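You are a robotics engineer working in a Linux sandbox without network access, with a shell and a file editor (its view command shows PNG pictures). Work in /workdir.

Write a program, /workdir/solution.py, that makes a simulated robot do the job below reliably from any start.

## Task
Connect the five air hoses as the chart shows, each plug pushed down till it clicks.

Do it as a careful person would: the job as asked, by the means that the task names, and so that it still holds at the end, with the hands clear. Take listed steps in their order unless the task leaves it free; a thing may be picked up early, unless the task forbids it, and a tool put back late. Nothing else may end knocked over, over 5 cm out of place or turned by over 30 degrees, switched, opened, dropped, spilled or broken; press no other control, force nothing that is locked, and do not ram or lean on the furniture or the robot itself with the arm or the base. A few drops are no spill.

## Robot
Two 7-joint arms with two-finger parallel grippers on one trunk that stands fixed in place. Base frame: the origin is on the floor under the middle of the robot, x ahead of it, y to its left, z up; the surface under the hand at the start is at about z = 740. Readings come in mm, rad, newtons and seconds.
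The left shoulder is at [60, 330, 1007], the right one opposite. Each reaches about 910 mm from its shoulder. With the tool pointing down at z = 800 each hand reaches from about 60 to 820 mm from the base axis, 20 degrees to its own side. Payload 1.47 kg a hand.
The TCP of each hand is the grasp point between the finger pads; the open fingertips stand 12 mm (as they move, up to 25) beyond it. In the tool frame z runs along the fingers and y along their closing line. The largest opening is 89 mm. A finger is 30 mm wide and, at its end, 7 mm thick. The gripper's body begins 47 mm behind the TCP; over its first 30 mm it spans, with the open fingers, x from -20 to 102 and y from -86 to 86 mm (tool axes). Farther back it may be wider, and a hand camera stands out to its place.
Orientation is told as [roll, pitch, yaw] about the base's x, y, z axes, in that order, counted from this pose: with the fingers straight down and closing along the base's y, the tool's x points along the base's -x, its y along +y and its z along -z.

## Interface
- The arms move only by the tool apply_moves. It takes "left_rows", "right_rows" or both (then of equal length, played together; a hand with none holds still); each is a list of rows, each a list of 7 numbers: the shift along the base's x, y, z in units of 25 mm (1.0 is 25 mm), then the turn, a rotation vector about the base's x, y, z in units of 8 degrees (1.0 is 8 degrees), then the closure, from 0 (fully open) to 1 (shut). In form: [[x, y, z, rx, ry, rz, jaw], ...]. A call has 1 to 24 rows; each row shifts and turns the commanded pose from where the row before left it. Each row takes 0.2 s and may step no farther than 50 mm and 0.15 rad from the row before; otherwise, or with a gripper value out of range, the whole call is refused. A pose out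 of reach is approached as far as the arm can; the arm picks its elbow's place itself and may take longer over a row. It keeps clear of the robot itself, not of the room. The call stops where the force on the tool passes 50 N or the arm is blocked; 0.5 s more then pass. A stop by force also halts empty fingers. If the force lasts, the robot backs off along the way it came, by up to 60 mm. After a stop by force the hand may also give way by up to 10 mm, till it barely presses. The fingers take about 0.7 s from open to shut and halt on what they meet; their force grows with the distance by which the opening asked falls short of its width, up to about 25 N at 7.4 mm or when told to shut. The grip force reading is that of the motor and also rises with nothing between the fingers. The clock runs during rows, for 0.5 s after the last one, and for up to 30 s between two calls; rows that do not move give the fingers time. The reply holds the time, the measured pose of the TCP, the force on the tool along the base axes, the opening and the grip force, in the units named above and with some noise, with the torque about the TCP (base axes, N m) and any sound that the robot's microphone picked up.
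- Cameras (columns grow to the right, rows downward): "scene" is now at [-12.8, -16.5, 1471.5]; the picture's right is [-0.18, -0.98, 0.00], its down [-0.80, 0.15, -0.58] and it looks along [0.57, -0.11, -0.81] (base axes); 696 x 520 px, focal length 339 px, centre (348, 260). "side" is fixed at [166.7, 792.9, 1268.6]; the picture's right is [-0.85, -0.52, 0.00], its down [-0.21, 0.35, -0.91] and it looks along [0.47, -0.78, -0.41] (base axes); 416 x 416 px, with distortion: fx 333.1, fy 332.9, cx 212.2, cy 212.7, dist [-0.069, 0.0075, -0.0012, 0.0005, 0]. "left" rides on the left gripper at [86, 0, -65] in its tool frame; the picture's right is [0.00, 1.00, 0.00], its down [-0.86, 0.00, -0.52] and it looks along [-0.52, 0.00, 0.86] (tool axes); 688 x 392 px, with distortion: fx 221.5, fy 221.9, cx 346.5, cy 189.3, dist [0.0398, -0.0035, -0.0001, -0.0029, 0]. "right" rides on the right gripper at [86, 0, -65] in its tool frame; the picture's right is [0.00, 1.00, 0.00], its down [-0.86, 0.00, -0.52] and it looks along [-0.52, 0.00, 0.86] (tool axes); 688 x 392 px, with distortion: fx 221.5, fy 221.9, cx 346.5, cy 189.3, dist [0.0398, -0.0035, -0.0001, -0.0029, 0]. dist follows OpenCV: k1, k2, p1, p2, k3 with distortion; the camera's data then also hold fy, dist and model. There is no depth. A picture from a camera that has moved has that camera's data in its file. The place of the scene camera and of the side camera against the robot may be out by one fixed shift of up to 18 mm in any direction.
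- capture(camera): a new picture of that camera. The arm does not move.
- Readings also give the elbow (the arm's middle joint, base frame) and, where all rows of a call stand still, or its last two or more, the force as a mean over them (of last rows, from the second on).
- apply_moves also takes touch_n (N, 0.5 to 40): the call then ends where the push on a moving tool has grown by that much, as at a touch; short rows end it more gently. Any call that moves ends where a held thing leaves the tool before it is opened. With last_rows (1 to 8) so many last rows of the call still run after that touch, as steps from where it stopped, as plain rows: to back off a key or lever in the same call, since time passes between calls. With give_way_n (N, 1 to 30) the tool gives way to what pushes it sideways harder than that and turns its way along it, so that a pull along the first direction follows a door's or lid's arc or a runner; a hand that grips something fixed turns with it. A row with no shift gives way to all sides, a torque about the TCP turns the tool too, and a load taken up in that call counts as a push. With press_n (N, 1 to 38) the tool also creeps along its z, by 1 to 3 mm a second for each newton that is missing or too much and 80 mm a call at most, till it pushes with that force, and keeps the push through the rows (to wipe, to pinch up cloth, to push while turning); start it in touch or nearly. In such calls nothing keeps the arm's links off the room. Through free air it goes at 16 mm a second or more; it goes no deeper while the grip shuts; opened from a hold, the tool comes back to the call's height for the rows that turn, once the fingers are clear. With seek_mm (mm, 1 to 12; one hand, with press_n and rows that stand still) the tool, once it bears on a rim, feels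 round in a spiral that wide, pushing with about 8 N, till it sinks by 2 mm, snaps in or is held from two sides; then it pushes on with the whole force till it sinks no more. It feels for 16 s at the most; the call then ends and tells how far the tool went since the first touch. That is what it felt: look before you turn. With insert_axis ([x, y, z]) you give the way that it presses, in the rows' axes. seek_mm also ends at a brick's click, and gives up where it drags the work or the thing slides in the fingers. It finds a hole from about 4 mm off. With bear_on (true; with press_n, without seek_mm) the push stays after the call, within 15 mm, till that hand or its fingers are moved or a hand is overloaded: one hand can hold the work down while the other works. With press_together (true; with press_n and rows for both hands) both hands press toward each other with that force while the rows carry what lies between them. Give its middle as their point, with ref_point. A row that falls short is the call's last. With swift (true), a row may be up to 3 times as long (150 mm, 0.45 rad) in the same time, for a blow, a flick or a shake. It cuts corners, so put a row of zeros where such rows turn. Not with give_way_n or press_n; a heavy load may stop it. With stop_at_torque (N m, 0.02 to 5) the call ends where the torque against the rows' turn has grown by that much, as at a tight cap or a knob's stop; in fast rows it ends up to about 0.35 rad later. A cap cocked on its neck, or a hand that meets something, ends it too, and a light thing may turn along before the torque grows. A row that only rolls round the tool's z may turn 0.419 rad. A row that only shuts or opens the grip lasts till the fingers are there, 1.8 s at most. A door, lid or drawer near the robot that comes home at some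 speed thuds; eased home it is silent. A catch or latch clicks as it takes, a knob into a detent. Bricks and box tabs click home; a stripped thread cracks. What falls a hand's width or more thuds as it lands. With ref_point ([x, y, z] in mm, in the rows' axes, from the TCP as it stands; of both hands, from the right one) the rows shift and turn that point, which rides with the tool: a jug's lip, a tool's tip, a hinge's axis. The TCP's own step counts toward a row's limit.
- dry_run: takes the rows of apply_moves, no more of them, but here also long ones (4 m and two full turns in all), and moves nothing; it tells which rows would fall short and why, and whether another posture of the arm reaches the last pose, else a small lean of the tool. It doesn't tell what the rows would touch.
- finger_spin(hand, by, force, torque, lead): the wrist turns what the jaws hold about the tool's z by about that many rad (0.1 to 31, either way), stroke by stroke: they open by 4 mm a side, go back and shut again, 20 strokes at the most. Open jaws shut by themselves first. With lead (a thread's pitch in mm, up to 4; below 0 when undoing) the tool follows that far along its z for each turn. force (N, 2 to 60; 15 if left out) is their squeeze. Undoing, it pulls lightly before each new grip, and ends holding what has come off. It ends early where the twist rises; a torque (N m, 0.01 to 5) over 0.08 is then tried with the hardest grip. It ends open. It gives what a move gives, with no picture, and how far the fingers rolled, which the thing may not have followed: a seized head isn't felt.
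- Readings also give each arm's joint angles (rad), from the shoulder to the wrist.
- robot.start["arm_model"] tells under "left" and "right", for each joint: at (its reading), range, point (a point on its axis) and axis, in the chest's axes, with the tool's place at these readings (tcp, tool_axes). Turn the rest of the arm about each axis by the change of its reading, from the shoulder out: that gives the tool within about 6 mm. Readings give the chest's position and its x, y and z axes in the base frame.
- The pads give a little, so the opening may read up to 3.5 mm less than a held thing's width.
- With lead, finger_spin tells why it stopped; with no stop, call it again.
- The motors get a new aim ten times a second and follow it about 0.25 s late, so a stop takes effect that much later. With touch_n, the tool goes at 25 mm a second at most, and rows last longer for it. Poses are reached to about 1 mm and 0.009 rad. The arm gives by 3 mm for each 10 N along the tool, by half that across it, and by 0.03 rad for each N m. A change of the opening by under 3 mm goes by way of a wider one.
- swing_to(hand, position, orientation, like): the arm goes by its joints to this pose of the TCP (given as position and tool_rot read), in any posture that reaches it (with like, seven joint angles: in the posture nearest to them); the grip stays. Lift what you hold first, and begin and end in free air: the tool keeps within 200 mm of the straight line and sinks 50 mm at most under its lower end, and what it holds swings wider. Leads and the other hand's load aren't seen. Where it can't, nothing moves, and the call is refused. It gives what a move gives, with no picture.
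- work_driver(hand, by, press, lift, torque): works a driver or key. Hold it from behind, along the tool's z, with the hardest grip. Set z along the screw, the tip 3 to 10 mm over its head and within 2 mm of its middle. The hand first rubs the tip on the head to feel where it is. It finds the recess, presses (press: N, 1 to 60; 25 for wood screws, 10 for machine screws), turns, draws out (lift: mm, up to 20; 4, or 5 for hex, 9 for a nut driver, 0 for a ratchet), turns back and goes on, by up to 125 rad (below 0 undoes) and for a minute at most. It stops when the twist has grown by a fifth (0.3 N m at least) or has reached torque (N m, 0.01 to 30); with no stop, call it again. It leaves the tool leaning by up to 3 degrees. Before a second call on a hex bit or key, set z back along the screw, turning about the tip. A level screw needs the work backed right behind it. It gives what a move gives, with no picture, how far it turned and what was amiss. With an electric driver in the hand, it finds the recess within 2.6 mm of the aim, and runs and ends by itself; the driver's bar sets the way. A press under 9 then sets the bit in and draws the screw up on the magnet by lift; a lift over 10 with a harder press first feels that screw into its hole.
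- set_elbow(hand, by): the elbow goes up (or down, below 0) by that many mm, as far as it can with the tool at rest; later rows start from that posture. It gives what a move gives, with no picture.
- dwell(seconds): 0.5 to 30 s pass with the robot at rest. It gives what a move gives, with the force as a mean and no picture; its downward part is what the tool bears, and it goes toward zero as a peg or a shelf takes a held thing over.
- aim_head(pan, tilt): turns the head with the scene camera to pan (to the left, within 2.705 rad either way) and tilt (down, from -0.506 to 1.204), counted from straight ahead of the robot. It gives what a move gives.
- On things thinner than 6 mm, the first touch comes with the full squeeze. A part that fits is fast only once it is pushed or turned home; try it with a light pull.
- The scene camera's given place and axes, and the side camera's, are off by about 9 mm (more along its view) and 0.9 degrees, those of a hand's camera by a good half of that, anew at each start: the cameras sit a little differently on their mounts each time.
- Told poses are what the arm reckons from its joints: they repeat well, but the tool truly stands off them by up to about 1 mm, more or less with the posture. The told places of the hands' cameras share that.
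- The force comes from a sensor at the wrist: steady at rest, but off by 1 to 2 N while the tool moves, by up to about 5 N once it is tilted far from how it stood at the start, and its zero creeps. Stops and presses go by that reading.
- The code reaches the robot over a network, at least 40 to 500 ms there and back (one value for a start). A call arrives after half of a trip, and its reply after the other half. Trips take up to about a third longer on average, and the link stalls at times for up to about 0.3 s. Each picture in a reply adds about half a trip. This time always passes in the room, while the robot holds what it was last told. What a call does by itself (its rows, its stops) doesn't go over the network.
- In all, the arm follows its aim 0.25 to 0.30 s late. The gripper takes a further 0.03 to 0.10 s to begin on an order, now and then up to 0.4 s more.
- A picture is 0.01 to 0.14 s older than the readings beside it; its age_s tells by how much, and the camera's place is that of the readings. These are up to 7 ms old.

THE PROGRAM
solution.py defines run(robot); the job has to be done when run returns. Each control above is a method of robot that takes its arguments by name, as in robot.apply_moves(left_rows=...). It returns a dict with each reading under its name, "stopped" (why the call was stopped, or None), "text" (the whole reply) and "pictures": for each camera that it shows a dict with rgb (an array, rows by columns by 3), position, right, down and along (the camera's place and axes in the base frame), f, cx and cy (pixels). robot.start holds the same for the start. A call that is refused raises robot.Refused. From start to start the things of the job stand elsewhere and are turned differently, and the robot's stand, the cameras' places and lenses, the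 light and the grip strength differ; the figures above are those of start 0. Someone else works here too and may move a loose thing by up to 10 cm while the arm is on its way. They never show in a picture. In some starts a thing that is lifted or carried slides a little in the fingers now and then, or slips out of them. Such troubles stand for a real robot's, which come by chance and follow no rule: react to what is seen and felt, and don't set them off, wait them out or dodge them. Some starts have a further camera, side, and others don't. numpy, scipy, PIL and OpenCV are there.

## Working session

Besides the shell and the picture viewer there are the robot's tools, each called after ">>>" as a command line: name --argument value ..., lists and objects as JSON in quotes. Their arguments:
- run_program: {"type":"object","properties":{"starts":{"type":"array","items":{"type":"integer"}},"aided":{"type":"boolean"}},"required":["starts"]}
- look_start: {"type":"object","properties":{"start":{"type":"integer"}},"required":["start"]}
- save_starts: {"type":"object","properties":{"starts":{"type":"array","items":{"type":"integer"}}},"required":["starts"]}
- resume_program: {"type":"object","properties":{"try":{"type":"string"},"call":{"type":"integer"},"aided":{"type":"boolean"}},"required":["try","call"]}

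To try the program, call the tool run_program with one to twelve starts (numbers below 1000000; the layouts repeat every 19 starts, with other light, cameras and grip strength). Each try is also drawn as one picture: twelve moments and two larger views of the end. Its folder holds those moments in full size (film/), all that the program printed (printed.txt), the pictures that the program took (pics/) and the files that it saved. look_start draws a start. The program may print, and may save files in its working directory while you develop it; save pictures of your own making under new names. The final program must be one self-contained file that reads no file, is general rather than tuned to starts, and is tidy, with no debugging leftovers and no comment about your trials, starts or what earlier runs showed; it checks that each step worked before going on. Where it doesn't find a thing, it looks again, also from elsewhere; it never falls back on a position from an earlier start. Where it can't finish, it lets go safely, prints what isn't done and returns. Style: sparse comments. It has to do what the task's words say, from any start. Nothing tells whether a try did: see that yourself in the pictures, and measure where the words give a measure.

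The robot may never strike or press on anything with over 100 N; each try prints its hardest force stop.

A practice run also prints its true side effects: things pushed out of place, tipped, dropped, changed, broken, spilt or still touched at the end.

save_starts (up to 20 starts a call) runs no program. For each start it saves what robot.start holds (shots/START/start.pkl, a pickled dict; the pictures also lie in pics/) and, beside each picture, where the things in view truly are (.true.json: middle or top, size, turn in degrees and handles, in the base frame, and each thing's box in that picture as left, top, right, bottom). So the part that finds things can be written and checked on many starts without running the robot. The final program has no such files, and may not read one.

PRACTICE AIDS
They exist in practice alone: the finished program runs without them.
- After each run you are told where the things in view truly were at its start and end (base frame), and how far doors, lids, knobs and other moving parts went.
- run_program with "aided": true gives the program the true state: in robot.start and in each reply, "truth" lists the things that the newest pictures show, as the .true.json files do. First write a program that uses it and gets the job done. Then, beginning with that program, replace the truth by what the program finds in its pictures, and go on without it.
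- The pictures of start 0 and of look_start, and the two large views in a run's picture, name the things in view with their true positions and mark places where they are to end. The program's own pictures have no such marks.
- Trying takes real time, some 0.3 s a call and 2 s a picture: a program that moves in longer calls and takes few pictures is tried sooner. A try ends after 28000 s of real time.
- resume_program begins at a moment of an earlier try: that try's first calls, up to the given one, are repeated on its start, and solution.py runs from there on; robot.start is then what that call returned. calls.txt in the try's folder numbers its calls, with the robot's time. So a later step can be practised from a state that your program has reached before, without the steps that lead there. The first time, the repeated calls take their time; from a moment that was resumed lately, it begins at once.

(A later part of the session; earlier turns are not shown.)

View /workdir/v/a.png

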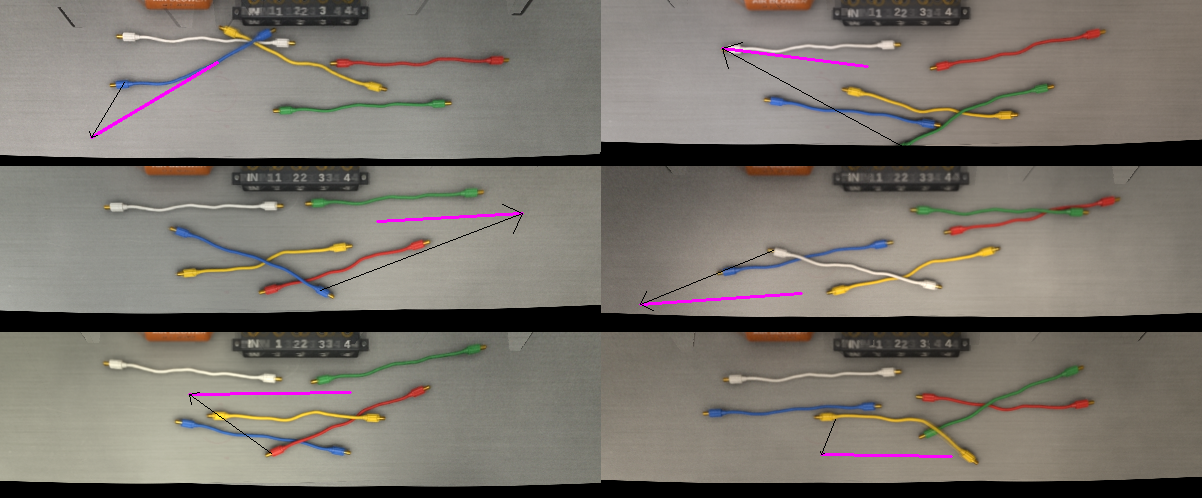

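```bash
cd /workdir && ls && wc -l src/*.py solution.py && cat build.sh && cat dbg.py
```

```text
Fs.pkl
L
P
S
V
__pycache__
base.py
build.sh
dbg.py
ed.py
edge.py
ends.py
geo.py
inject.py
k.py
lay.py
mont.py
offs.py
pics
presses.py
probe.py
probe2.py
probe3.py
runs
seats.py
shots
show.py
sk.py
solution.py
src
src_v1
src_v2
src_v3
src_v4
start0
t1.py
t10.py
t11.py
t12.py
t13.py
t14.py
t2.py
t3.py
t4.py
t5.py
t6.py
t7.py
t8.py
t9.py
tails.py
takes.py
v
    61 src/a_head.py
    65 src/b_kin.py
    45 src/c_grip.py
   107 src/d_view.py
   129 src/e_sock.py
   157 src/f_plug.py
    21 src/f_pzchart.py
    53 src/g_bench.py
   113 src/h_arm.py
   219 src/i_plan.py
    51 src/i_seat.py
   317 src/j_job.py
  1440 solution.py
  2778 total
#!/bin/bash
cd /workdir
python3 - <<'P'
import glob
open('k.py','w').write('\n\n'.join(open(f).read().strip('\n')+'\n' for f in sorted(glob.glob('src/*.py'))))
P
if [ "$1" = final ]; then cp k.py solution.py; else cat k.py dbg.py > solution.py; fi
python3 -m py_compile solution.py


# ---- debugging appendix ----
import pickle, time, traceback
np.set_printoptions(precision=1, suppress=True, linewidth=250)
_f = open('log.txt', 'w'); _n = [0]; _truth=[[]]; _t0=time.time()
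def _s(x):
    if isinstance(x, (float, np.floating)): return f'{x:.2f}'
    if isinstance(x, np.ndarray): return str(np.round(x, 2 if abs(x).max(initial=0) < 7 else 1).tolist()).replace(' ', '')
    if isinstance(x, Plug): return f'Plug({_s(x.middle + 3 * x.axis)} way {heading(x.axis):.0f} dip {np.degrees(np.arcsin(-x.axis[2])):.0f} m {x.match:.2f})'
    if isinstance(x, Hose): return x.colour + str(x.open)
    return str(x)
def LOG(*a): print(*map(_s, a), file=_f, flush=True)
def _things(r):
    return [(x['name'][0], x['centre'], x.get('tilt')) for x in r.get('truth') or [] if 'plug' in x['name']]
class _Proxy:
    def __init__(s, r): s.r = r; s.start = r.start; s.Refused = r.Refused
    def __getattr__(s, name):
        fn = getattr(s.r, name)
        def call(**kw):
            try: r = fn(**kw)
            except s.r.Refused as e:
                LOG('  REFUSED', name, e); raise
            _n[0] += 1
            if _n[0] > 1200: raise RuntimeError('too long')
            h = kw.get('hand') or ('left' if 'left_rows' in kw else 'right')
            if name == 'capture': _truth[0]=_things(r)
            elif name == 'dry_run':
                if 'short' in r['text']: LOG(' ', _n[0], 'dry', r['text'][:200])
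            else:
                o = {k: v for k, v in kw.items() if k in ('touch_n', 'press_n', 'seek_mm')}
                p = np.array(r[h + '_position']); R = Rotation.from_euler('xyz', r[h + '_tool_rot']).as_matrix() @ DOWN
                near = [f'{t[0]}{_s(np.array(t[1]))}t{t[2]} ih{_s((t[1] - p) @ R - 3 * IN_HAND[:, 0])}' for t in _things(r) if norm(t[1] - p - R @ hold(9)) < 22]
                LOG(' ', _n[0], name[:2], h[0], r['clock'], *(np.array(r[f'{h}_{k}']) for k in ('position', 'tool_rot', 'joint angles', 'wrist_force')), 'w', r[h + '_grip_width'], *near, *o.values(), *(['h', _s(p + R @ _seat[0].grasp.held - _seat[0].socket), 'T', _s(1000 * np.array(r[h + '_ft_torque']))] if _seat[0] and norm(p - _seat[0].socket) < 65 else []), 'HEARD ' + str(r['heard']) if r.get('heard') else '', (r['stopped'] or '').split('): ')[-1][:200])
            return r
        return call
_look = Arm.look
def look(self):
    v = _look(self)
    pickle.dump((dict(rgb=v.rgb.astype(np.uint8), f=v.focal[0], fy=v.focal[1], cx=v.centre[0], cy=v.centre[1], dist=v.dist, position=v.told, right=v.told_axes[:, 0], down=v.told_axes[:, 1], along=v.told_axes[:, 2]), self.mount, v.hand, v.tool, v.width, _truth[0]), open(f'v{_n[0]:03d}.pkl', 'wb'))
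    LOG(' ', _n[0], 'LOOK', self.hand); v.n = _n[0]
    return v
Arm.look = look
def _wrap(cls, name, show=lambda r: ''):
    fn = getattr(cls, name)
    def w(self, *a, **k):
        LOG('>', name, _n[0], *[x for x in a if isinstance(x, (str, Hose))])
        r = fn(self, *a, **k)
        if show(r): LOG('<', name, *show(r))
        return r
    setattr(cls, name, w)
def _err(p): return 'err %.0f' % min([norm(t[1] - p.middle - 3 * p.axis) for t in _truth[0]] + [999])
_wrap(Job, 'take', lambda g: (g.plug, _err(g.plug), 'held', g.held))
_wrap(Job, 'find_ends', lambda r: [x for p in r[0] for x in (p, _err(p))])
_ap = Job.approach
def _approach(self, options, limit):
    P = list(options); r = _ap(self, P, limit); best = min([p[0] for p in P] + [9999.])
    if r: LOG('PLAN', r[0].hand, type(r[1]).__name__, r[1].style, r[1].plug, 'cost', best, next(p[0] for p in P if p[2] is r[2]), np.round(r[2][1:]).astype(int), 'tail', r[3])
    else: LOG('NOPLAN', best, limit)
    return r
Job.approach = _approach
_wrap(Job, 'lying_on', lambda r: r)
for _m in ('survey', 'shift', 'put_back', 'inspect'): _wrap(Job, _m)
_wrap(Seating, 'seat', lambda r: [r])
for _m in ('push',): _wrap(Seating, _m)
_seat = [None]; _si = Seating.__init__
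def _init(self, *a): _seat[0] = self; _si(self, *a)
Seating.__init__ = _init
_cal = calibrate
def print(*a, file=None, **k):
    if file: file.write(' '.join(a) + '\n'); file.flush()
    else: LOG('! PRINT', _n[0], *a); __import__('builtins').print(*a)
def calibrate(*a):
    r = _cal(*a); pickle.dump(r, open('cal.pkl', 'wb')); LOG('CAL', r[1]['2'], *r[0].values()); return r
_run = run
def run(robot):
    try: _run(_Proxy(robot))
    except Exception:
        LOG(traceback.format_exc()); print(traceback.format_exc()[-300:])
    LOG('END real', time.time()-_t0, 'cpu', time.process_time(), 'calls', _n[0])
```

```bash
cd /workdir && cat src/j_job.py
```

```text
class Job:
    def __init__(self, robot):
        self.robot = robot
        state = dict(robot.start)
        self.arms = [Arm(robot, hand, state) for hand in SIDE]
        self.active = self.arms[0]
        self.bench = None
        self.hoses = []
        self.reopened = 0

    def park(self, arm):
        if not arm.go(np.array([380, 470 * arm.side, TABLE + 300]), attitude(90 * arm.side, 0)):
            raise Trouble(f"the {arm.hand} arm could not be moved aside")

    def use(self, arm):
        if self.active is not arm:
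            self.park(self.active)
        self.active = arm

    def arm_for(self, place):
        return max(self.arms, key=lambda arm: arm.side * place[1] + 240 * (arm is self.active))

    def view_of(self, arm, target, yaw, pitch, distance, slant=22.0):
        """A picture of target from about that side, or from the nearest attitude in reach."""
        self.use(arm)
        arm.set_opening(89)
        for less in (0, 10, 20, 30, 45):
            p, R = viewpoint(target, attitude(yaw, pitch - less), distance, slant)
            p[2] = max(p[2], TABLE + (230 if self.hoses else 170))
            if arm.model.postures(p, R) and arm.go(p, R):
                break
        return arm.look()

    def first_look(self):
        for ahead, aside, height in ((480, 200, 280), (430, 300, 330), (540, 160, 250)):
            views = []
            for arm in sorted(self.arms, key=lambda a: a.side * a.p[1]):
                p, R = np.array([ahead, aside * arm.side, TABLE + height]), attitude(0, -5)
                arm.go(p, R, *arm.model.postures(p, R)[:1])
                views.append(arm.look())
            row = find_manifold(views)
            if row is not None:
                return row[2], views
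        raise Trouble("the manifold was not found")

    def survey(self, vary):
        """Find the sockets, the cameras' mounts, what the chart asks and where the hoses lie."""
        middle, views = self.first_look()
        wide = []
        for arm in sorted(self.arms, key=lambda a: a is self.active):
            s = arm.side
            for aside, yaw, pitch, distance in ((110, 0, -25, 215), (30, -20, 0, 235), (100, 30, 10, 235),
                                                (70, 85, 35, 235), (20, 90, -15, 240)):
                views.append(self.view_of(arm, middle + [25, s * aside + vary, 0], s * yaw + vary / 2, pitch, distance))
            wide += [self.view_of(arm, middle + [-150, s * aside, -30], 0, 12, 290, 17) for aside in (280, 70)]
        mounts, sockets = calibrate(views + wide, middle)
        for arm in self.arms:
            arm.mount = mounts[arm.hand]
        self.bench = Bench(sockets)
        hoses = [Hose(colour, colour, outlet) for colour, outlet in zip(self.chart(), OUTLETS[1:])]
        self.hoses = in_order(hoses + [Hose("white", "blower", "IN")], self.bench)
        middle = self.bench.world(-150, 0, 0)
        for hose in self.hoses:
            points = self.lying(wide, [hose.colour], middle, 130, 500)
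            hose.near = np.median(points[:, :3], 0) if len(points) else middle

    def chart(self):
        for aside, yaw, pitch in ((0, 0, -40), (200, 10, -50), (80, 0, -55), (-150, -15, -45)):
            target = self.bench.world(30, aside, 90)
            colours = read_chart(self.view_of(self.arm_for(target), target, yaw, pitch, 300))
            if colours:
                return colours
        raise Trouble("the chart could not be read")

    def lying(self, views, colours, middle, half_x, half_y):
        """Points of the table that hoses of these colours cover, weighted more where a plug lies."""
        grid = level_grid(middle, half_x, half_y, TABLE + 6, 3.0)
        covered = sum((merged(views, c, grid) > 0.6 for c in colours), np.zeros(grid.shape[:2])) > 0
        points = np.dstack([grid, 3 + 9 * ndimage.binary_opening(covered, np.ones((4, 4)))])[covered]
        return points[self.bench.distance(points[:, :3]) > 4]

    def find_ends(self, hose, attempt):
        """The hose's loose plugs and pictures of them; first where it should be, then farther off."""
        bench, anchors = self.bench, [self.bench.sockets[s] for s in hose.sockets if s not in hose.open]

        def allowed(p):
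            return bench.distance(p)[0] > 2 and all(50 < norm(p - anchor) < 330 for anchor in anchors)

        near = hose.near + 40 * bool(attempt) * bearing(140 * attempt)
        for middle in [near] + sorted((bench.world(-120, v, 0) for v in (-280, 0, 280)), key=lambda p: norm(p - near)):
            arm = self.arm_for(middle)
            views = [self.view_of(arm, middle - 70 * arm.side * Y, 0, 5, 280, 17)]
            for ahead, aside in ((0, 90), (50, 10)):
                views.append(self.view_of(arm, middle + [ahead, aside * arm.side, 0], 0, 5, 280, 17))
                ends = find_plugs(views, hose.colour, middle, allowed, len(hose.open))
                if len(ends) == len(hose.open):
                    break
            if ends:
                hose.near = np.mean([p.middle - 100 * p.axis * (not anchors) for p in ends], 0)
                return ends, views
        raise Trouble(f"no loose {hose.colour} plug was found")

    def lying_on(self, hose, views):
        grid = level_grid(self.bench.world(-145, self.bench.local(hose.near)[1], 0), 160, 300, TABLE + 6, 1.5)
        zone = self.bench.distance(grid).reshape(grid.shape[:2]) > 6
        return [h for h in self.hoses if len(h.open) == 2 and h is not hose
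                and any(lies_over(view, h.colour, hose.colour, grid, zone) for view in views)]

    def litter(self, hose, others, views):
        """Weighted points of those other hoses that are not yet connected, around this one."""
        others = [h for h in others if h.open and h is not hose]
        lying = self.lying(views, [h.colour for h in others], hose.near, 240, 450)
        return np.concatenate([lying] + [self.hanging(h) for h in others if len(h.open) == 1])

    def hanging(self, hose):
        """The rough course of a hose with one end or both plugged in."""
        return arch(*(hose.near if s in hose.open else self.bench.sockets[s] for s in hose.sockets))

    def start_of(self, arm, grasp, q):
        """A pose and posture high over the pick from which the arm comes down into the posture q."""
        p, R = grasp.pick
        for back in (0, 50, 100):
            high = np.r_[p[:2] + back * unit((arm.model.shoulder - p)[:2]), TABLE + 230]
            q_high = arm.model.follow([((p + high) / 2, R), (high, R)], q)
            if q_high is not None:
                return high, R, q_high
        return None

    def lookouts(self, arm, grasp):
        def cost(aside):
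            p, R = grasp.lookout(aside)
            stretch = norm(p - arm.model.shoulder) / 10
            return self.bench.hindrance(p, R) + blindness(self.bench, grasp, aside) + stretch - p[2]

        return [grasp.lookout(min(-1, 1, key=cost)), grasp.lookout()]

    def approach(self, options, limit):
        """Bring a hand over the plug of the best plan that an arm can carry out, if there is one."""
        starts, reached, refused = {}, {}, []
        for _, grasp, route, tail in sorted((o for o in options if o[0] < limit), key=lambda o: o[0]):
            poses = None
            side = route[-1][1] + grasp.pick[0][1] - 200 * grasp.plug.axis[1]
            for arm in sorted(self.arms, key=lambda a: -a.side * side - 200 * (a is self.active)):
                last = arm, round(route[-1][3]) % 360
                if (arm, grasp) not in starts:
                    starts[arm, grasp] = [(q, self.start_of(arm, grasp, q)) for q in arm.model.postures(*grasp.pick)]
                if last not in reached:
                    reached[last] = all(arm.model.postures(*hand_pose(route[-1] - [0, 0, z, 0, 0])) for z in (0, 40))
                for i, (q, start) in enumerate(starts[arm, grasp]):
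                    if start is None or not reached[last] or refused.count((last, grasp, i)) > 3:
                        continue
                    refused.append((last, grasp, i))
                    poses = poses or [grasp.over(30), grasp.pick] + grasp.path([*route, route[-1] - [0, 0, 40, 0, 0]])
                    if arm.model.follow(poses, q) is None:
                        continue
                    self.use(arm)
                    if not (norm(arm.q - start[2]) < 1 and arm.is_at(*start[:2]) or arm.go(*start)):
                        starts[arm, grasp][i] = q, None
                    elif arm.can_follow(self.lookouts(arm, grasp) + poses):
                        return arm, grasp, route, tail
                    elif not arm.can_follow(self.lookouts(arm, grasp) + poses[:3]):
                        starts[arm, grasp][i] = q, None
        return None

    def take(self, arm, hose, grasp):
        """Look at the plug once more from close by and close the fingers on it."""
        hose.failed.append(grasp)
        arm.set_opening(40)
        views = []
        for pose in self.lookouts(arm, grasp):
            arm.move(pose, settle=1)
            views.append(arm.look())
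        plug = fits(views, hose.colour, grasp.plug)[0]
        if plug.match < 0.78 or angle(plug.axis, grasp.plug.axis) > 35 or norm(plug.middle - grasp.plug.middle) > 15:
            hose.near = grasp.plug.middle
            raise Trouble("the plug does not lie as it was seen")
        grasp = type(grasp)(plug, *grasp.style)
        arm.set_opening(GAPE)
        if not arm.move(grasp.over(30), step=12, settle=1):
            raise Trouble("the hand did not get to the plug")
        arm.move(grasp.pick, step=4, touch_n=8)
        if norm(arm.p - grasp.pick[0]) > 4:
            raise Trouble("the fingers met something beside the plug")
        grasp.held = (grasp.key[:3] - arm.p) @ arm.R * [1, 0, 1]
        arm.grip(0)
        if not grasp.fits(arm.width):
            raise Trouble("the fingers did not close on the plug alone")
        return grasp

    def put_back(self, arm, grasp, path):
        arm.rise(20, step=5, touch_n=11)
        here = np.argmin([norm(arm.p - p) + 150 * norm(between(arm.R, R)) for p, R in path])
        p, R = grasp.pick
        arm.carry(*path[here::-1], (p + 20 * Z, R))
        arm.rise(p[2] + 2 - arm.p[2], step=4, touch_n=6)

    def withdraw(self, arm, away):
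        """Let go and lift the hand clear."""
        arm.grip(max(GAPE, arm.width + 6 * (arm.jaw == 1)))
        p, R = arm.p + 45 * away + 25 * Z, arm.R
        if p[2] < TABLE + 220:
            arm.move((p, R), (np.r_[(p + 60 * away)[:2], TABLE + 230], R), step=25)
        if arm.p[2] < TABLE + 200:
            inward = 90 * unit((arm.model.shoulder - arm.p)[:2])
            arm.move((np.r_[arm.p[:2] + inward, TABLE + 230], arm.R), step=20)

    def shift(self, hose, ends, views, sooner):
        litter, sooner = (self.litter(hose, others, views) for others in (self.hoses, sooner))
        plan = self.approach(shifts(self.bench, hose, ends, litter, sooner), np.inf)
        if not plan:
            raise Trouble(f"no hand can get at the {hose.colour} plug")
        arm, pinch, route, place = plan
        pinch = self.take(arm, hose, pinch)
        if arm.carry(*pinch.path(route)):
            hose.near = place
        arm.rise(-35, step=5, touch_n=5)
        self.withdraw(arm, np.zeros(3))

    def clear(self, pile, attempt):
        """Move the last hose of the pile off the others, or whatever lies on that one in turn."""
        hose = pile[-1]
        ends, views = self.find_ends(hose, attempt)
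        above = [h for h in self.lying_on(hose, views) if h not in pile]
        if above:
            self.clear(pile + above[:1], attempt)
        else:
            self.shift(hose, ends, views, pile + self.hoses[:self.hoses.index(hose)])

    def plug_in(self, hose, arm, grasp, route, tail):
        socket = self.bench.sockets[hose.open[0]]
        grasp = self.take(arm, hose, grasp)
        path, lean = grasp.path(route), route[-1][3]
        arrived = arm.carry(*path)
        if not (arrived and grasp.fits(arm.width) and Seating(arm, grasp, socket, lean).seat()):
            if not grasp.fits(arm.width):
                raise Trouble("the plug slipped out of the fingers")
            self.put_back(arm, grasp, path)
            raise Trouble("the plug did not click" if arrived else "the plug did not get to its socket")
        hose.open.pop(0)
        hose.near, hose.failed = tail, []
        if not hose.open:
            self.bench.arches[hose] = self.hanging(hose)
        self.withdraw(arm, bearing(lean))

    def connect(self, hose):
        """Plug in the hose's next end; first clear what lies on it, and move it where it lies badly."""
        limit = 130
        for attempt in range(10):
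            try:
                ends, views = self.find_ends(hose, attempt)
                above = self.lying_on(hose, views)
                if above and attempt % 5 < 3:
                    self.clear([hose, above[attempt % len(above)]], attempt)
                    continue
                plan = self.approach(plans(self.bench, hose, ends, self.litter(hose, self.hoses, views)), limit)
                if plan:
                    self.plug_in(hose, *plan)
                    return True
                limit *= 1.6
                self.shift(hose, ends, views, [])
            except (Trouble, self.robot.Refused) as trouble:
                print(f"{hose.colour} hose: {trouble}")
                self.attempt(self.withdraw, self.active, np.zeros(3))
        return False

    def inspect(self):
        """Look over the sockets; one whose ring still shows has no plug in it."""
        target = self.bench.world(30, 0, 30)
        arm = self.arm_for(target)
        views = [self.view_of(arm, target + aside * Y, 0, -5, 260) for aside in (-140, -40, 60, 160)]
        for hose in self.hoses:
            for socket in hose.sockets:
                if socket not in hose.open and sum(looks_empty(v, self.bench.sockets[socket]) for v in views) > 1:
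                    hose.open = [s for s in hose.sockets if s == socket or s in hose.open]
                    self.bench.arches.pop(hose, None)
                    self.reopened += 1

    @property
    def came_loose(self):
        """Whether a plug was heard to pop out and its socket has not been found yet."""
        return sum(arm.heard["pop"] for arm in self.arms) > self.reopened

    def connect_all(self):
        """Work through the hoses in order; one that will not go in waits till the others have had their turn."""
        setbacks = dict.fromkeys(self.hoses, 0)
        for _ in range(30):
            if self.came_loose or not any(hose.open for hose in self.hoses):
                self.inspect()
            waiting = [hose for hose in self.hoses if hose.open and setbacks[hose] < 3]
            if not waiting:
                break
            hose = min(waiting, key=setbacks.get)
            setbacks[hose] += not self.connect(hose)

    def attempt(self, step, *arguments):
        try:
            step(*arguments)
        except (Trouble, self.robot.Refused) as trouble:
            print(trouble)
            return False
        return True

    def run(self):
        if not any(self.attempt(self.survey, vary) for vary in (0, 30, -30)):
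            print("Not done: no hose is connected")
            return
        self.attempt(self.connect_all)
        self.attempt(self.park, self.active)
        for hose in self.hoses:
            if hose.open:
                print(f"Not done: the {hose.colour} hose is not plugged into", " and ".join(hose.open))
        if self.came_loose:
            print("Not sure: a plug was heard to come loose, but no socket looks empty")


def run(robot):
    Job(robot).run()
```

>>> run_program --starts '[763,769,770,774,778,760,761,764,765,766]'

```text
start 763: the program ran to its end; ended at 294 s after 171 calls; force stops 0; side effects: none; picture: runs/020_start763/film.png
truly, at the start (base frame, mm): white air hose middle [565.0, 165.0, 744.0]; white hose plug middle [578.0, 320.0, 748.0], turned 175.0 degrees; white hose plug middle [550.0, 10.0, 748.0], turned 175.0 degrees; green air hose middle [578.0, -245.0, 744.0]; green hose plug middle [547.0, -93.0, 748.0], turned -168.0 degrees; green hose plug middle [609.0, -398.0, 748.0], turned -168.0 degrees; red air hose middle [467.0, -144.0, 745.0]; red hose plug middle [405.0, -1.0, 749.0], turned -7.0 degrees; red hose plug middle [525.0, -288.0, 748.0], turned -158.0 degrees; blue air hose middle [433.0, 25.0, 744.0]; blue hose plug middle [461.0, 178.0, 748.0], turned 170.0 degrees; blue hose plug middle [406.0, -128.0, 748.0], turned 0.0 degrees; yellow air hose middle [475.0, -42.0, 745.0]; yellow hose plug middle [476.0, 114.0, 748.0], turned 179.0 degrees; yellow hose plug middle [472.0, -197.0, 748.0], turned -20.0 degrees
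truly, at the end (base frame, mm): white air hose middle [565.0, 165.0, 744.0]; white hose plug middle [578.0, 320.0, 748.0], turned 175.0 degrees; white hose plug middle [550.0, 10.0, 748.0], turned 175.0 degrees; green air hose middle [648.0, -87.0, 852.0]; green hose plug middle [628.0, -4.0, 782.0], turned 157.0 degrees; green hose plug middle [695.0, -150.0, 776.0], turned -119.0 degrees; red air hose middle [469.0, -143.0, 745.0]; red hose plug middle [405.0, -1.0, 749.0], turned 0.0 degrees; red hose plug middle [525.0, -287.0, 748.0], turned -161.0 degrees; blue air hose middle [433.0, 25.0, 744.0]; blue hose plug middle [461.0, 178.0, 748.0], turned 170.0 degrees; blue hose plug middle [406.0, -128.0, 748.0], turned -8.0 degrees; yellow air hose middle [665.0, -87.0, 857.0]; yellow hose plug middle [695.0, -55.0, 776.0], turned -37.0 degrees; yellow hose plug middle [628.0, -142.0, 782.0], turned 89.0 degrees
^^^^^^^^^^^^^^^^^^^^^^^^^^^^^^^^^^^^^^^^^^^
  File "solution.py", line 1270, in clear
    self.shift(hose, ends, views, pile + self.hoses[:self.hoses.index(hose)])
                                  ~~~~~^~~~~~~~~~~~~~~~~~~~~~~~~~~~~~~~~~~~~
TypeError: can only concatenate list (not "tuple") to list

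start 769: the program ran to its end; ended at 75 s after 61 calls; force stops 0; side effects: none; picture: runs/020_start769/film.png
truly, at the start (base frame, mm): white air hose middle [614.0, 289.0, 744.0]; white hose plug middle [619.0, 444.0, 748.0], turned -2.0 degrees; white hose plug middle [607.0, 133.0, 748.0], turned 168.0 degrees; green air hose middle [480.0, -23.0, 744.0]; green hose plug middle [473.0, 132.0, 748.0], turned -177.0 degrees; green hose plug middle [486.0, -179.0, 748.0], turned -177.0 degrees; red air hose middle [569.0, -137.0, 744.0]; red hose plug middle [567.0, 18.0, 748.0], turned -179.0 degrees; red hose plug middle [572.0, -293.0, 748.0], turned -179.0 degrees; blue air hose middle [557.0, 308.0, 747.0]; blue hose plug middle [525.0, 458.0, 748.0], turned -176.0 degrees; blue hose plug middle [624.0, 169.0, 749.0], turned 12.0 degrees; yellow air hose middle [570.0, 97.0, 745.0]; yellow hose plug middle [630.0, 241.0, 748.0], turned -42.0 degrees; yellow hose plug middle [519.0, -50.0, 748.0], turned 166.0 degrees
truly, at the end (base frame, mm): white air hose middle [614.0, 289.0, 744.0]; white hose plug middle [619.0, 444.0, 748.0], turned -2.0 degrees; white hose plug middle [607.0, 133.0, 748.0], turned 168.0 degrees; green air hose middle [480.0, -23.0, 744.0]; green hose plug middle [473.0, 132.0, 748.0], turned -177.0 degrees; green hose plug middle [486.0, -179.0, 748.0], turned -177.0 degrees; red air hose middle [569.0, -137.0, 744.0]; red hose plug middle [567.0, 18.0, 748.0], turned -179.0 degrees; red hose plug middle [572.0, -293.0, 748.0], turned -179.0 degrees; blue air hose middle [557.0, 308.0, 747.0]; blue hose plug middle [525.0, 458.0, 748.0], turned -176.0 degrees; blue hose plug middle [624.0, 169.0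, 749.0], turned 12.0 degrees; yellow air hose middle [570.0, 97.0, 745.0]; yellow hose plug middle [630.0, 241.0, 748.0], turned -42.0 degrees; yellow hose plug middle [519.0, -50.0, 748.0], turned 166.0 degrees; hose chart middle [937.0, 476.0, 873.0], turned -89.0 degrees
^^^^^^^^^^^^^^^^^^^^^^^^^^^^^^^^^^^^^^^^^^^
  File "solution.py", line 1270, in clear
    self.shift(hose, ends, views, pile + self.hoses[:self.hoses.index(hose)])
                                  ~~~~~^~~~~~~~~~~~~~~~~~~~~~~~~~~~~~~~~~~~~
TypeError: can only concatenate list (not "tuple") to list

start 770: the program ran to its end; ended at 69 s after 63 calls; force stops 0; side effects: none; picture: runs/020_start770/film.png
truly, at the start (base frame, mm): white air hose middle [601.0, 129.0, 744.0]; white hose plug middle [596.0, 284.0, 748.0], turned -178.0 degrees; white hose plug middle [604.0, -27.0, 748.0], turned -178.0 degrees; green air hose middle [469.0, -186.0, 747.0]; green hose plug middle [398.0, -48.0, 748.0], turned -149.0 degrees; green hose plug middle [517.0, -332.0, 748.0], turned 11.0 degrees; red air hose middle [594.0, -282.0, 744.0]; red hose plug middle [561.0, -130.0, 748.0], turned -168.0 degrees; red hose plug middle [625.0, -434.0, 748.0], turned -168.0 degrees; blue air hose middle [471.0, 48.0, 744.0]; blue hose plug middle [493.0, 202.0, 748.0], turned 171.0 degrees; blue hose plug middle [448.0, -106.0, 748.0], turned 171.0 degrees; yellow air hose middle [479.0, -106.0, 744.0]; yellow hose plug middle [512.0, 45.0, 748.0], turned 169.0 degrees; yellow hose plug middle [465.0, -261.0, 748.0], turned -177.0 degrees
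truly, at the end (base frame, mm): white air hose middle [601.0, 129.0, 744.0]; white hose plug middle [596.0, 284.0, 748.0], turned -178.0 degrees; white hose plug middle [604.0, -27.0, 748.0], turned -178.0 degrees; green air hose middle [469.0, -186.0, 747.0]; green hose plug middle [398.0, -48.0, 748.0], turned -149.0 degrees; green hose plug middle [517.0, -332.0, 748.0], turned 11.0 degrees; red air hose middle [594.0, -282.0, 744.0]; red hose plug middle [561.0, -130.0, 748.0], turned -168.0 degrees; red hose plug middle [625.0, -434.0, 748.0], turned -168.0 degrees; blue air hose middle [471.0, 48.0, 744.0]; blue hose plug middle [493.0, 202.0, 748.0], turned 171.0 degrees; blue hose plug middle [448.0, -106.0, 748.0], turned 171.0 degrees; yellow air hose middle [479.0, -106.0, 744.0]; yellow hose plug middle [512.0, 45.0, 748.0], turned 169.0 degrees; yellow hose plug middle [465.0, -261.0, 748.0], turned -177.0 degrees
^^^^^^^^^^^^^^^^^^^^^^^^^^^^^^^^^^^^^^^^^^^
  File "solution.py", line 1270, in clear
    self.shift(hose, ends, views, pile + self.hoses[:self.hoses.index(hose)])
                                  ~~~~~^~~~~~~~~~~~~~~~~~~~~~~~~~~~~~~~~~~~~
TypeError: can only concatenate list (not "tuple") to list

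start 774: the program ran to its end; ended at 71 s after 63 calls; force stops 0; side effects: none; picture: runs/020_start774/film.png
truly, at the start (base frame, mm): white air hose middle [512.0, 162.0, 744.0]; white hose plug middle [510.0, 318.0, 748.0], turned -179.0 degrees; white hose plug middle [513.0, 7.0, 748.0], turned -179.0 degrees; green air hose middle [529.0, -238.0, 744.0]; green hose plug middle [518.0, -83.0, 748.0], turned -176.0 degrees; green hose plug middle [539.0, -393.0, 748.0], turned -176.0 degrees; red air hose middle [390.0, -139.0, 744.0]; red hose plug middle [347.0, 11.0, 748.0], turned 19.0 degrees; red hose plug middle [436.0, -287.0, 748.0], turned -164.0 degrees; blue air hose middle [408.0, 44.0, 747.0]; blue hose plug middle [462.0, 189.0, 748.0], turned -19.0 degrees; blue hose plug middle [341.0, -97.0, 748.0], turned 172.0 degrees; yellow air hose middle [404.0, 21.0, 744.0]; yellow hose plug middle [380.0, 174.0, 748.0], turned 3.0 degrees; yellow hose plug middle [430.0, -131.0, 748.0], turned -170.0 degrees
truly, at the end (base frame, mm): white air hose middle [512.0, 162.0, 744.0]; white hose plug middle [510.0, 318.0, 748.0], turned -179.0 degrees; white hose plug middle [513.0, 7.0, 748.0], turned -179.0 degrees; green air hose middle [529.0, -238.0, 744.0]; green hose plug middle [518.0, -83.0, 748.0], turned -176.0 degrees; green hose plug middle [539.0, -393.0, 748.0], turned -176.0 degrees; red air hose middle [390.0, -139.0, 744.0]; red hose plug middle [347.0, 11.0, 748.0], turned 19.0 degrees; red hose plug middle [436.0, -287.0, 748.0], turned -164.0 degrees; blue air hose middle [408.0, 44.0, 747.0]; blue hose plug middle [462.0, 189.0, 748.0], turned -19.0 degrees; blue hose plug middle [341.0, -97.0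, 748.0], turned 172.0 degrees; yellow air hose middle [404.0, 21.0, 744.0]; yellow hose plug middle [380.0, 174.0, 748.0], turned 3.0 degrees; yellow hose plug middle [430.0, -131.0, 748.0], turned -170.0 degrees
^^^^^^^^^^^^^^^^^^^^^^^^^^^^^^^^^^^^^^^^^^^
  File "solution.py", line 1270, in clear
    self.shift(hose, ends, views, pile + self.hoses[:self.hoses.index(hose)])
                                  ~~~~~^~~~~~~~~~~~~~~~~~~~~~~~~~~~~~~~~~~~~
TypeError: can only concatenate list (not "tuple") to list

start 778: the program ran to its end; ended at 109 s after 63 calls; force stops 0; side effects: none; picture: runs/020_start778/film.png
truly, at the start (base frame, mm): white air hose middle [489.0, -7.0, 748.0]; white hose plug middle [521.0, 145.0, 749.0], turned -107.0 degrees; white hose plug middle [456.0, -159.0, 749.0], turned -100.0 degrees; green air hose middle [602.0, -296.0, 746.0]; green hose plug middle [604.0, -141.0, 748.0], turned 180.0 degrees; green hose plug middle [599.0, -452.0, 749.0], turned -100.0 degrees; red air hose middle [593.0, -361.0, 744.0]; red hose plug middle [563.0, -208.0, 748.0], turned -169.0 degrees; red hose plug middle [621.0, -513.0, 748.0], turned -169.0 degrees; blue air hose middle [510.0, 92.0, 744.0]; blue hose plug middle [483.0, 245.0, 748.0], turned -169.0 degrees; blue hose plug middle [537.0, -61.0, 748.0], turned -170.0 degrees; yellow air hose middle [484.0, -124.0, 744.0]; yellow hose plug middle [446.0, 26.0, 748.0], turned 15.0 degrees; yellow hose plug middle [523.0, -275.0, 748.0], turned -166.0 degrees
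truly, at the end (base frame, mm): white air hose middle [489.0, -7.0, 748.0]; white hose plug middle [521.0, 145.0, 749.0], turned -107.0 degrees; white hose plug middle [456.0, -159.0, 749.0], turned -100.0 degrees; green air hose middle [602.0, -296.0, 746.0]; green hose plug middle [604.0, -141.0, 748.0], turned 180.0 degrees; green hose plug middle [599.0, -452.0, 749.0], turned -100.0 degrees; red air hose middle [593.0, -361.0, 744.0]; red hose plug middle [563.0, -208.0, 748.0], turned -169.0 degrees; red hose plug middle [621.0, -513.0, 748.0], turned -169.0 degrees; blue air hose middle [510.0, 92.0, 744.0]; blue hose plug middle [483.0, 245.0, 748.0], turned -169.0 degrees; blue hose plug middle [537.0, -61.0, 748.0], turned -170.0 degrees; yellow air hose middle [484.0, -124.0, 744.0]; yellow hose plug middle [446.0, 26.0, 748.0], turned 15.0 degrees; yellow hose plug middle [523.0, -275.0, 748.0], turned -166.0 degrees
^^^^^^^^^^^^^^^^^^^^^^^^^^^^^^^^^^^^^^^^^^^
  File "solution.py", line 1270, in clear
    self.shift(hose, ends, views, pile + self.hoses[:self.hoses.index(hose)])
                                  ~~~~~^~~~~~~~~~~~~~~~~~~~~~~~~~~~~~~~~~~~~
TypeError: can only concatenate list (not "tuple") to list

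start 760: the program ran to its end; ended at 1419 s after 762 calls; force stops 0; side effects: none; picture: runs/020_start760/film.png
truly, at the start (base frame, mm): white air hose middle [556.0, 119.0, 744.0]; white hose plug middle [561.0, 274.0, 748.0], turned 178.0 degrees; white hose plug middle [551.0, -37.0, 748.0], turned 178.0 degrees; green air hose middle [578.0, -290.0, 744.0]; green hose plug middle [566.0, -135.0, 748.0], turned -176.0 degrees; green hose plug middle [589.0, -445.0, 748.0], turned -176.0 degrees; red air hose middle [512.0, -330.0, 744.0]; red hose plug middle [513.0, -175.0, 748.0], turned 180.0 degrees; red hose plug middle [510.0, -486.0, 748.0], turned 180.0 degrees; blue air hose middle [426.0, 40.0, 744.0]; blue hose plug middle [477.0, 187.0, 748.0], turned 161.0 degrees; blue hose plug middle [375.0, -107.0, 748.0], turned 161.0 degrees; yellow air hose middle [463.0, -207.0, 744.0]; yellow hose plug middle [454.0, -52.0, 748.0], turned -176.0 degrees; yellow hose plug middle [472.0, -362.0, 748.0], turned -176.0 degrees
truly, at the end (base frame, mm): white air hose middle [673.0, 42.0, 834.0]; white hose plug middle [665.0, 112.0, 810.0], turned -31.0 degrees; white hose plug middle [596.0, 26.0, 753.0], turned -116.0 degrees; green air hose middle [654.0, -132.0, 854.0]; green hose plug middle [628.0, -54.0, 782.0], turned 145.0 degrees; green hose plug middle [695.0, -200.0, 776.0], turned -121.0 degrees; red air hose middle [663.0, -58.0, 860.0]; red hose plug middle [695.0, -10.0, 777.0], turned -9.0 degrees; red hose plug middle [628.0, -100.0, 782.0], turned 35.0 degrees; blue air hose middle [658.0, -221.0, 854.0]; blue hose plug middle [628.0, -146.0, 783.0], turned 66.0 degrees; blue hose plug middle [695.0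, -295.0, 776.0], turned -161.0 degrees; yellow air hose middle [669.0, -135.0, 857.0]; yellow hose plug middle [695.0, -105.0, 776.0], turned -20.0 degrees; yellow hose plug middle [628.0, -192.0, 782.0], turned 60.0 degrees
white hose: the fingers met something beside the plug
white hose: the fingers met something beside the plug
white hose: the fingers met something beside the plug
white hose: the fingers met something beside the plug
white hose: the fingers met something beside the plug
white hose: the fingers met something beside the plug
white hose: the fingers met something beside the plug
white hose: the fingers met something beside the plug
white hose: the fingers met something beside the plug
white hose: the fingers met something beside the plug
white hose: the fingers met something beside the plug
white hose: the fingers met something beside the plug
white hose: the fingers met something beside the plug
white hose: the fingers met something beside the plug
white hose: the fingers met something beside the plug
white hose: the fingers met something beside the plug
white hose: the fingers met something beside the plug
white hose: the fingers met something beside the plug
white hose: the fingers met something beside the plug
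white hose: the fingers met something beside the plug
white hose: the fingers met something beside the plug
white hose: the fingers met something beside the plug
white hose: the fingers met something beside the plug
white hose: the fingers met something beside the plug
white hose: the fingers met something beside the plug
white hose: the fingers met something beside the plug
white hose: no hand can get at the white plug
white hose: the fingers met something beside the plug
white hose: the fingers met something beside the plug
white hose: the fingers met something beside the plug
Not done: the white hose is not plugged into IN

start 761: the program ran to its end; ended at 710 s after 341 calls; force stops 0; side effects: none; picture: runs/020_start761/film.png
truly, at the start (base frame, mm): white air hose middle [512.0, 252.0, 744.0]; white hose plug middle [505.0, 408.0, 748.0], turned -177.0 degrees; white hose plug middle [519.0, 97.0, 748.0], turned -177.0 degrees; green air hose middle [509.0, -178.0, 744.0]; green hose plug middle [505.0, -22.0, 748.0], turned -179.0 degrees; green hose plug middle [512.0, -333.0, 748.0], turned -178.0 degrees; red air hose middle [461.0, -183.0, 744.0]; red hose plug middle [444.0, -29.0, 748.0], turned -173.0 degrees; red hose plug middle [478.0, -338.0, 748.0], turned -174.0 degrees; blue air hose middle [353.0, 161.0, 744.0]; blue hose plug middle [380.0, 315.0, 748.0], turned 170.0 degrees; blue hose plug middle [326.0, 8.0, 748.0], turned 170.0 degrees; yellow air hose middle [389.0, -1.0, 744.0]; yellow hose plug middle [401.0, 155.0, 748.0], turned 176.0 degrees; yellow hose plug middle [377.0, -156.0, 748.0], turned 176.0 degrees
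truly, at the end (base frame, mm): white air hose middle [604.0, 194.0, 876.0]; white hose plug middle [616.0, 263.0, 810.0], turned -22.0 degrees; white hose plug middle [579.0, 142.0, 782.0], turned -169.0 degrees; green air hose middle [607.0, 19.0, 854.0]; green hose plug middle [578.0, 96.0, 782.0], turned 148.0 degrees; green hose plug middle [645.0, -50.0, 776.0], turned -120.0 degrees; red air hose middle [614.0, 90.0, 859.0]; red hose plug middle [645.0, 140.0, 776.0], turned -24.0 degrees; red hose plug middle [578.0, 50.0, 782.0], turned 52.0 degrees; blue air hose middle [607.0, -72.0, 854.0]; blue hose plug middle [579.0, 4.0, 782.0], turned 75.0 degrees; blue hose plug middle [645.0, -145.0, 776.0], turned -159.0 degrees; yellow air hose middle [619.0, 15.0, 856.0]; yellow hose plug middle [645.0, 45.0, 776.0], turned -17.0 degrees; yellow hose plug middle [578.0, -42.0, 782.0], turned 54.0 degrees

start 764: the program ran to its end; ended at 766 s after 348 calls; force stops 0; side effects: none; picture: runs/020_start764/film.png
truly, at the start (base frame, mm): white air hose middle [562.0, 314.0, 744.0]; white hose plug middle [555.0, 469.0, 748.0], turned -178.0 degrees; white hose plug middle [567.0, 158.0, 748.0], turned -178.0 degrees; green air hose middle [582.0, -116.0, 744.0]; green hose plug middle [565.0, 38.0, 748.0], turned -174.0 degrees; green hose plug middle [599.0, -271.0, 748.0], turned -174.0 degrees; red air hose middle [506.0, -124.0, 744.0]; red hose plug middle [496.0, 32.0, 748.0], turned -176.0 degrees; red hose plug middle [516.0, -279.0, 748.0], turned -176.0 degrees; blue air hose middle [494.0, 295.0, 744.0]; blue hose plug middle [461.0, 447.0, 748.0], turned -168.0 degrees; blue hose plug middle [528.0, 143.0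, 748.0], turned -168.0 degrees; yellow air hose middle [472.0, -24.0, 744.0]; yellow hose plug middle [485.0, 131.0, 748.0], turned 176.0 degrees; yellow hose plug middle [459.0, -179.0, 748.0], turned 176.0 degrees
truly, at the end (base frame, mm): white air hose middle [651.0, 244.0, 876.0]; white hose plug middle [665.0, 313.0, 810.0], turned -31.0 degrees; white hose plug middle [629.0, 192.0, 782.0], turned 169.0 degrees; green air hose middle [651.0, 64.0, 853.0]; green hose plug middle [628.0, 146.0, 782.0], turned 143.0 degrees; green hose plug middle [695.0, 0.0, 777.0], turned -112.0 degrees; red air hose middle [662.0, 141.0, 859.0]; red hose plug middle [695.0, 190.0, 776.0], turned -22.0 degrees; red hose plug middle [627.0, 100.0, 782.0], turned 59.0 degrees; blue air hose middle [656.0, -22.0, 854.0]; blue hose plug middle [628.0, 54.0, 782.0], turned 71.0 degrees; blue hose plug middle [694.0, -95.0, 777.0], turned -158.0 degrees; yellow air hose middle [668.0, 62.0, 858.0]; yellow hose plug middle [695.0, 95.0, 777.0], turned -19.0 degrees; yellow hose plug middle [628.0, 8.0, 782.0], turned 97.0 degrees
white hose: the plug does not lie as it was seen

start 765: the program ran to its end; ended at 692 s after 366 calls; force stops 0; side effects: none; picture: runs/020_start765/film.png
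truly, at the start (base frame, mm): white air hose middle [500.0, 180.0, 744.0]; white hose plug middle [497.0, 335.0, 748.0], turned -179.0 degrees; white hose plug middle [503.0, 25.0, 748.0], turned -179.0 degrees; green air hose middle [357.0, -142.0, 746.0]; green hose plug middle [349.0, 12.0, 749.0], turned 2.0 degrees; green hose plug middle [340.0, -297.0, 748.0], turned 172.0 degrees; red air hose middle [425.0, -219.0, 744.0]; red hose plug middle [457.0, -66.0, 748.0], turned 168.0 degrees; red hose plug middle [392.0, -371.0, 748.0], turned 168.0 degrees; blue air hose middle [395.0, 97.0, 744.0]; blue hose plug middle [446.0, 244.0, 748.0], turned -17.0 degrees; blue hose plug middle [344.0, -51.0, 748.0], turned 155.0 degrees; yellow air hose middle [392.0, 14.0, 747.0]; yellow hose plug middle [375.0, 169.0, 748.0], turned -155.0 degrees; yellow hose plug middle [390.0, -141.0, 748.0], turned -4.0 degrees
truly, at the end (base frame, mm): white air hose middle [600.0, 143.0, 876.0]; white hose plug middle [616.0, 213.0, 810.0], turned -20.0 degrees; white hose plug middle [578.0, 92.0, 783.0], turned 122.0 degrees; green air hose middle [602.0, -33.0, 854.0]; green hose plug middle [578.0, 46.0, 782.0], turned 160.0 degrees; green hose plug middle [645.0, -100.0, 776.0], turned -153.0 degrees; red air hose middle [613.0, 43.0, 860.0]; red hose plug middle [645.0, 90.0, 776.0], turned -25.0 degrees; red hose plug middle [578.0, 0.0, 782.0], turned 45.0 degrees; blue air hose middle [607.0, -121.0, 855.0]; blue hose plug middle [578.0, -46.0, 782.0], turned 56.0 degrees; blue hose plug middle [645.0, -195.0, 777.0], turned -147.0 degrees; yellow air hose middle [619.0, -35.0, 858.0]; yellow hose plug middle [645.0, -5.0, 776.0], turned -41.0 degrees; yellow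 hose plug middle [578.0, -92.0, 783.0], turned 71.0 degrees
white hose: the fingers met something beside the plug

start 766: the program ran to its end; ended at 701 s after 352 calls; force stops 0; side effects: none; picture: runs/020_start766/film.png
truly, at the start (base frame, mm): white air hose middle [573.0, 80.0, 744.0]; white hose plug middle [595.0, 234.0, 748.0], turned 172.0 degrees; white hose plug middle [550.0, -74.0, 748.0], turned 172.0 degrees; green air hose middle [574.0, -319.0, 744.0]; green hose plug middle [545.0, -166.0, 748.0], turned -170.0 degrees; green hose plug middle [601.0, -472.0, 748.0], turned -169.0 degrees; red air hose middle [486.0, -292.0, 744.0]; red hose plug middle [495.0, -136.0, 748.0], turned 178.0 degrees; red hose plug middle [477.0, -447.0, 748.0], turned -3.0 degrees; blue air hose middle [440.0, 2.0, 744.0]; blue hose plug middle [485.0, 151.0, 748.0], turned 163.0 degrees; blue hose plug middle [395.0, -147.0, 748.0], turned 163.0 degrees; yellow air hose middle [478.0, -122.0, 747.0]; yellow hose plug middle [466.0, 31.0, 748.0], turned -1.0 degrees; yellow hose plug middle [518.0, -272.0, 748.0], turned -140.0 degrees
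truly, at the end (base frame, mm): white air hose middle [653.0, 42.0, 875.0]; white hose plug middle [665.0, 113.0, 810.0], turned -26.0 degrees; white hose plug middle [629.0, -8.0, 782.0], turned 172.0 degrees; green air hose middle [665.0, -127.0, 855.0]; green hose plug middle [628.0, -54.0, 782.0], turned 45.0 degrees; green hose plug middle [695.0, -200.0, 776.0], turned -120.0 degrees; red air hose middle [665.0, -60.0, 860.0]; red hose plug middle [695.0, -10.0, 776.0], turned -28.0 degrees; red hose plug middle [629.0, -100.0, 782.0], turned 61.0 degrees; blue air hose middle [660.0, -222.0, 855.0]; blue hose plug middle [628.0, -146.0, 783.0], turned 64.0 degrees; blue hose plug middle [695.0, -295.0, 776.0], turned -159.0 degrees; yellow air hose middle [672.0, -132.0, 857.0]; yellow hose plug middle [628.0, -192.0, 782.0], turned 106.0 degrees; yellow hose plug middle [695.0, -105.0, 776.0], turned -141.0 degrees
```

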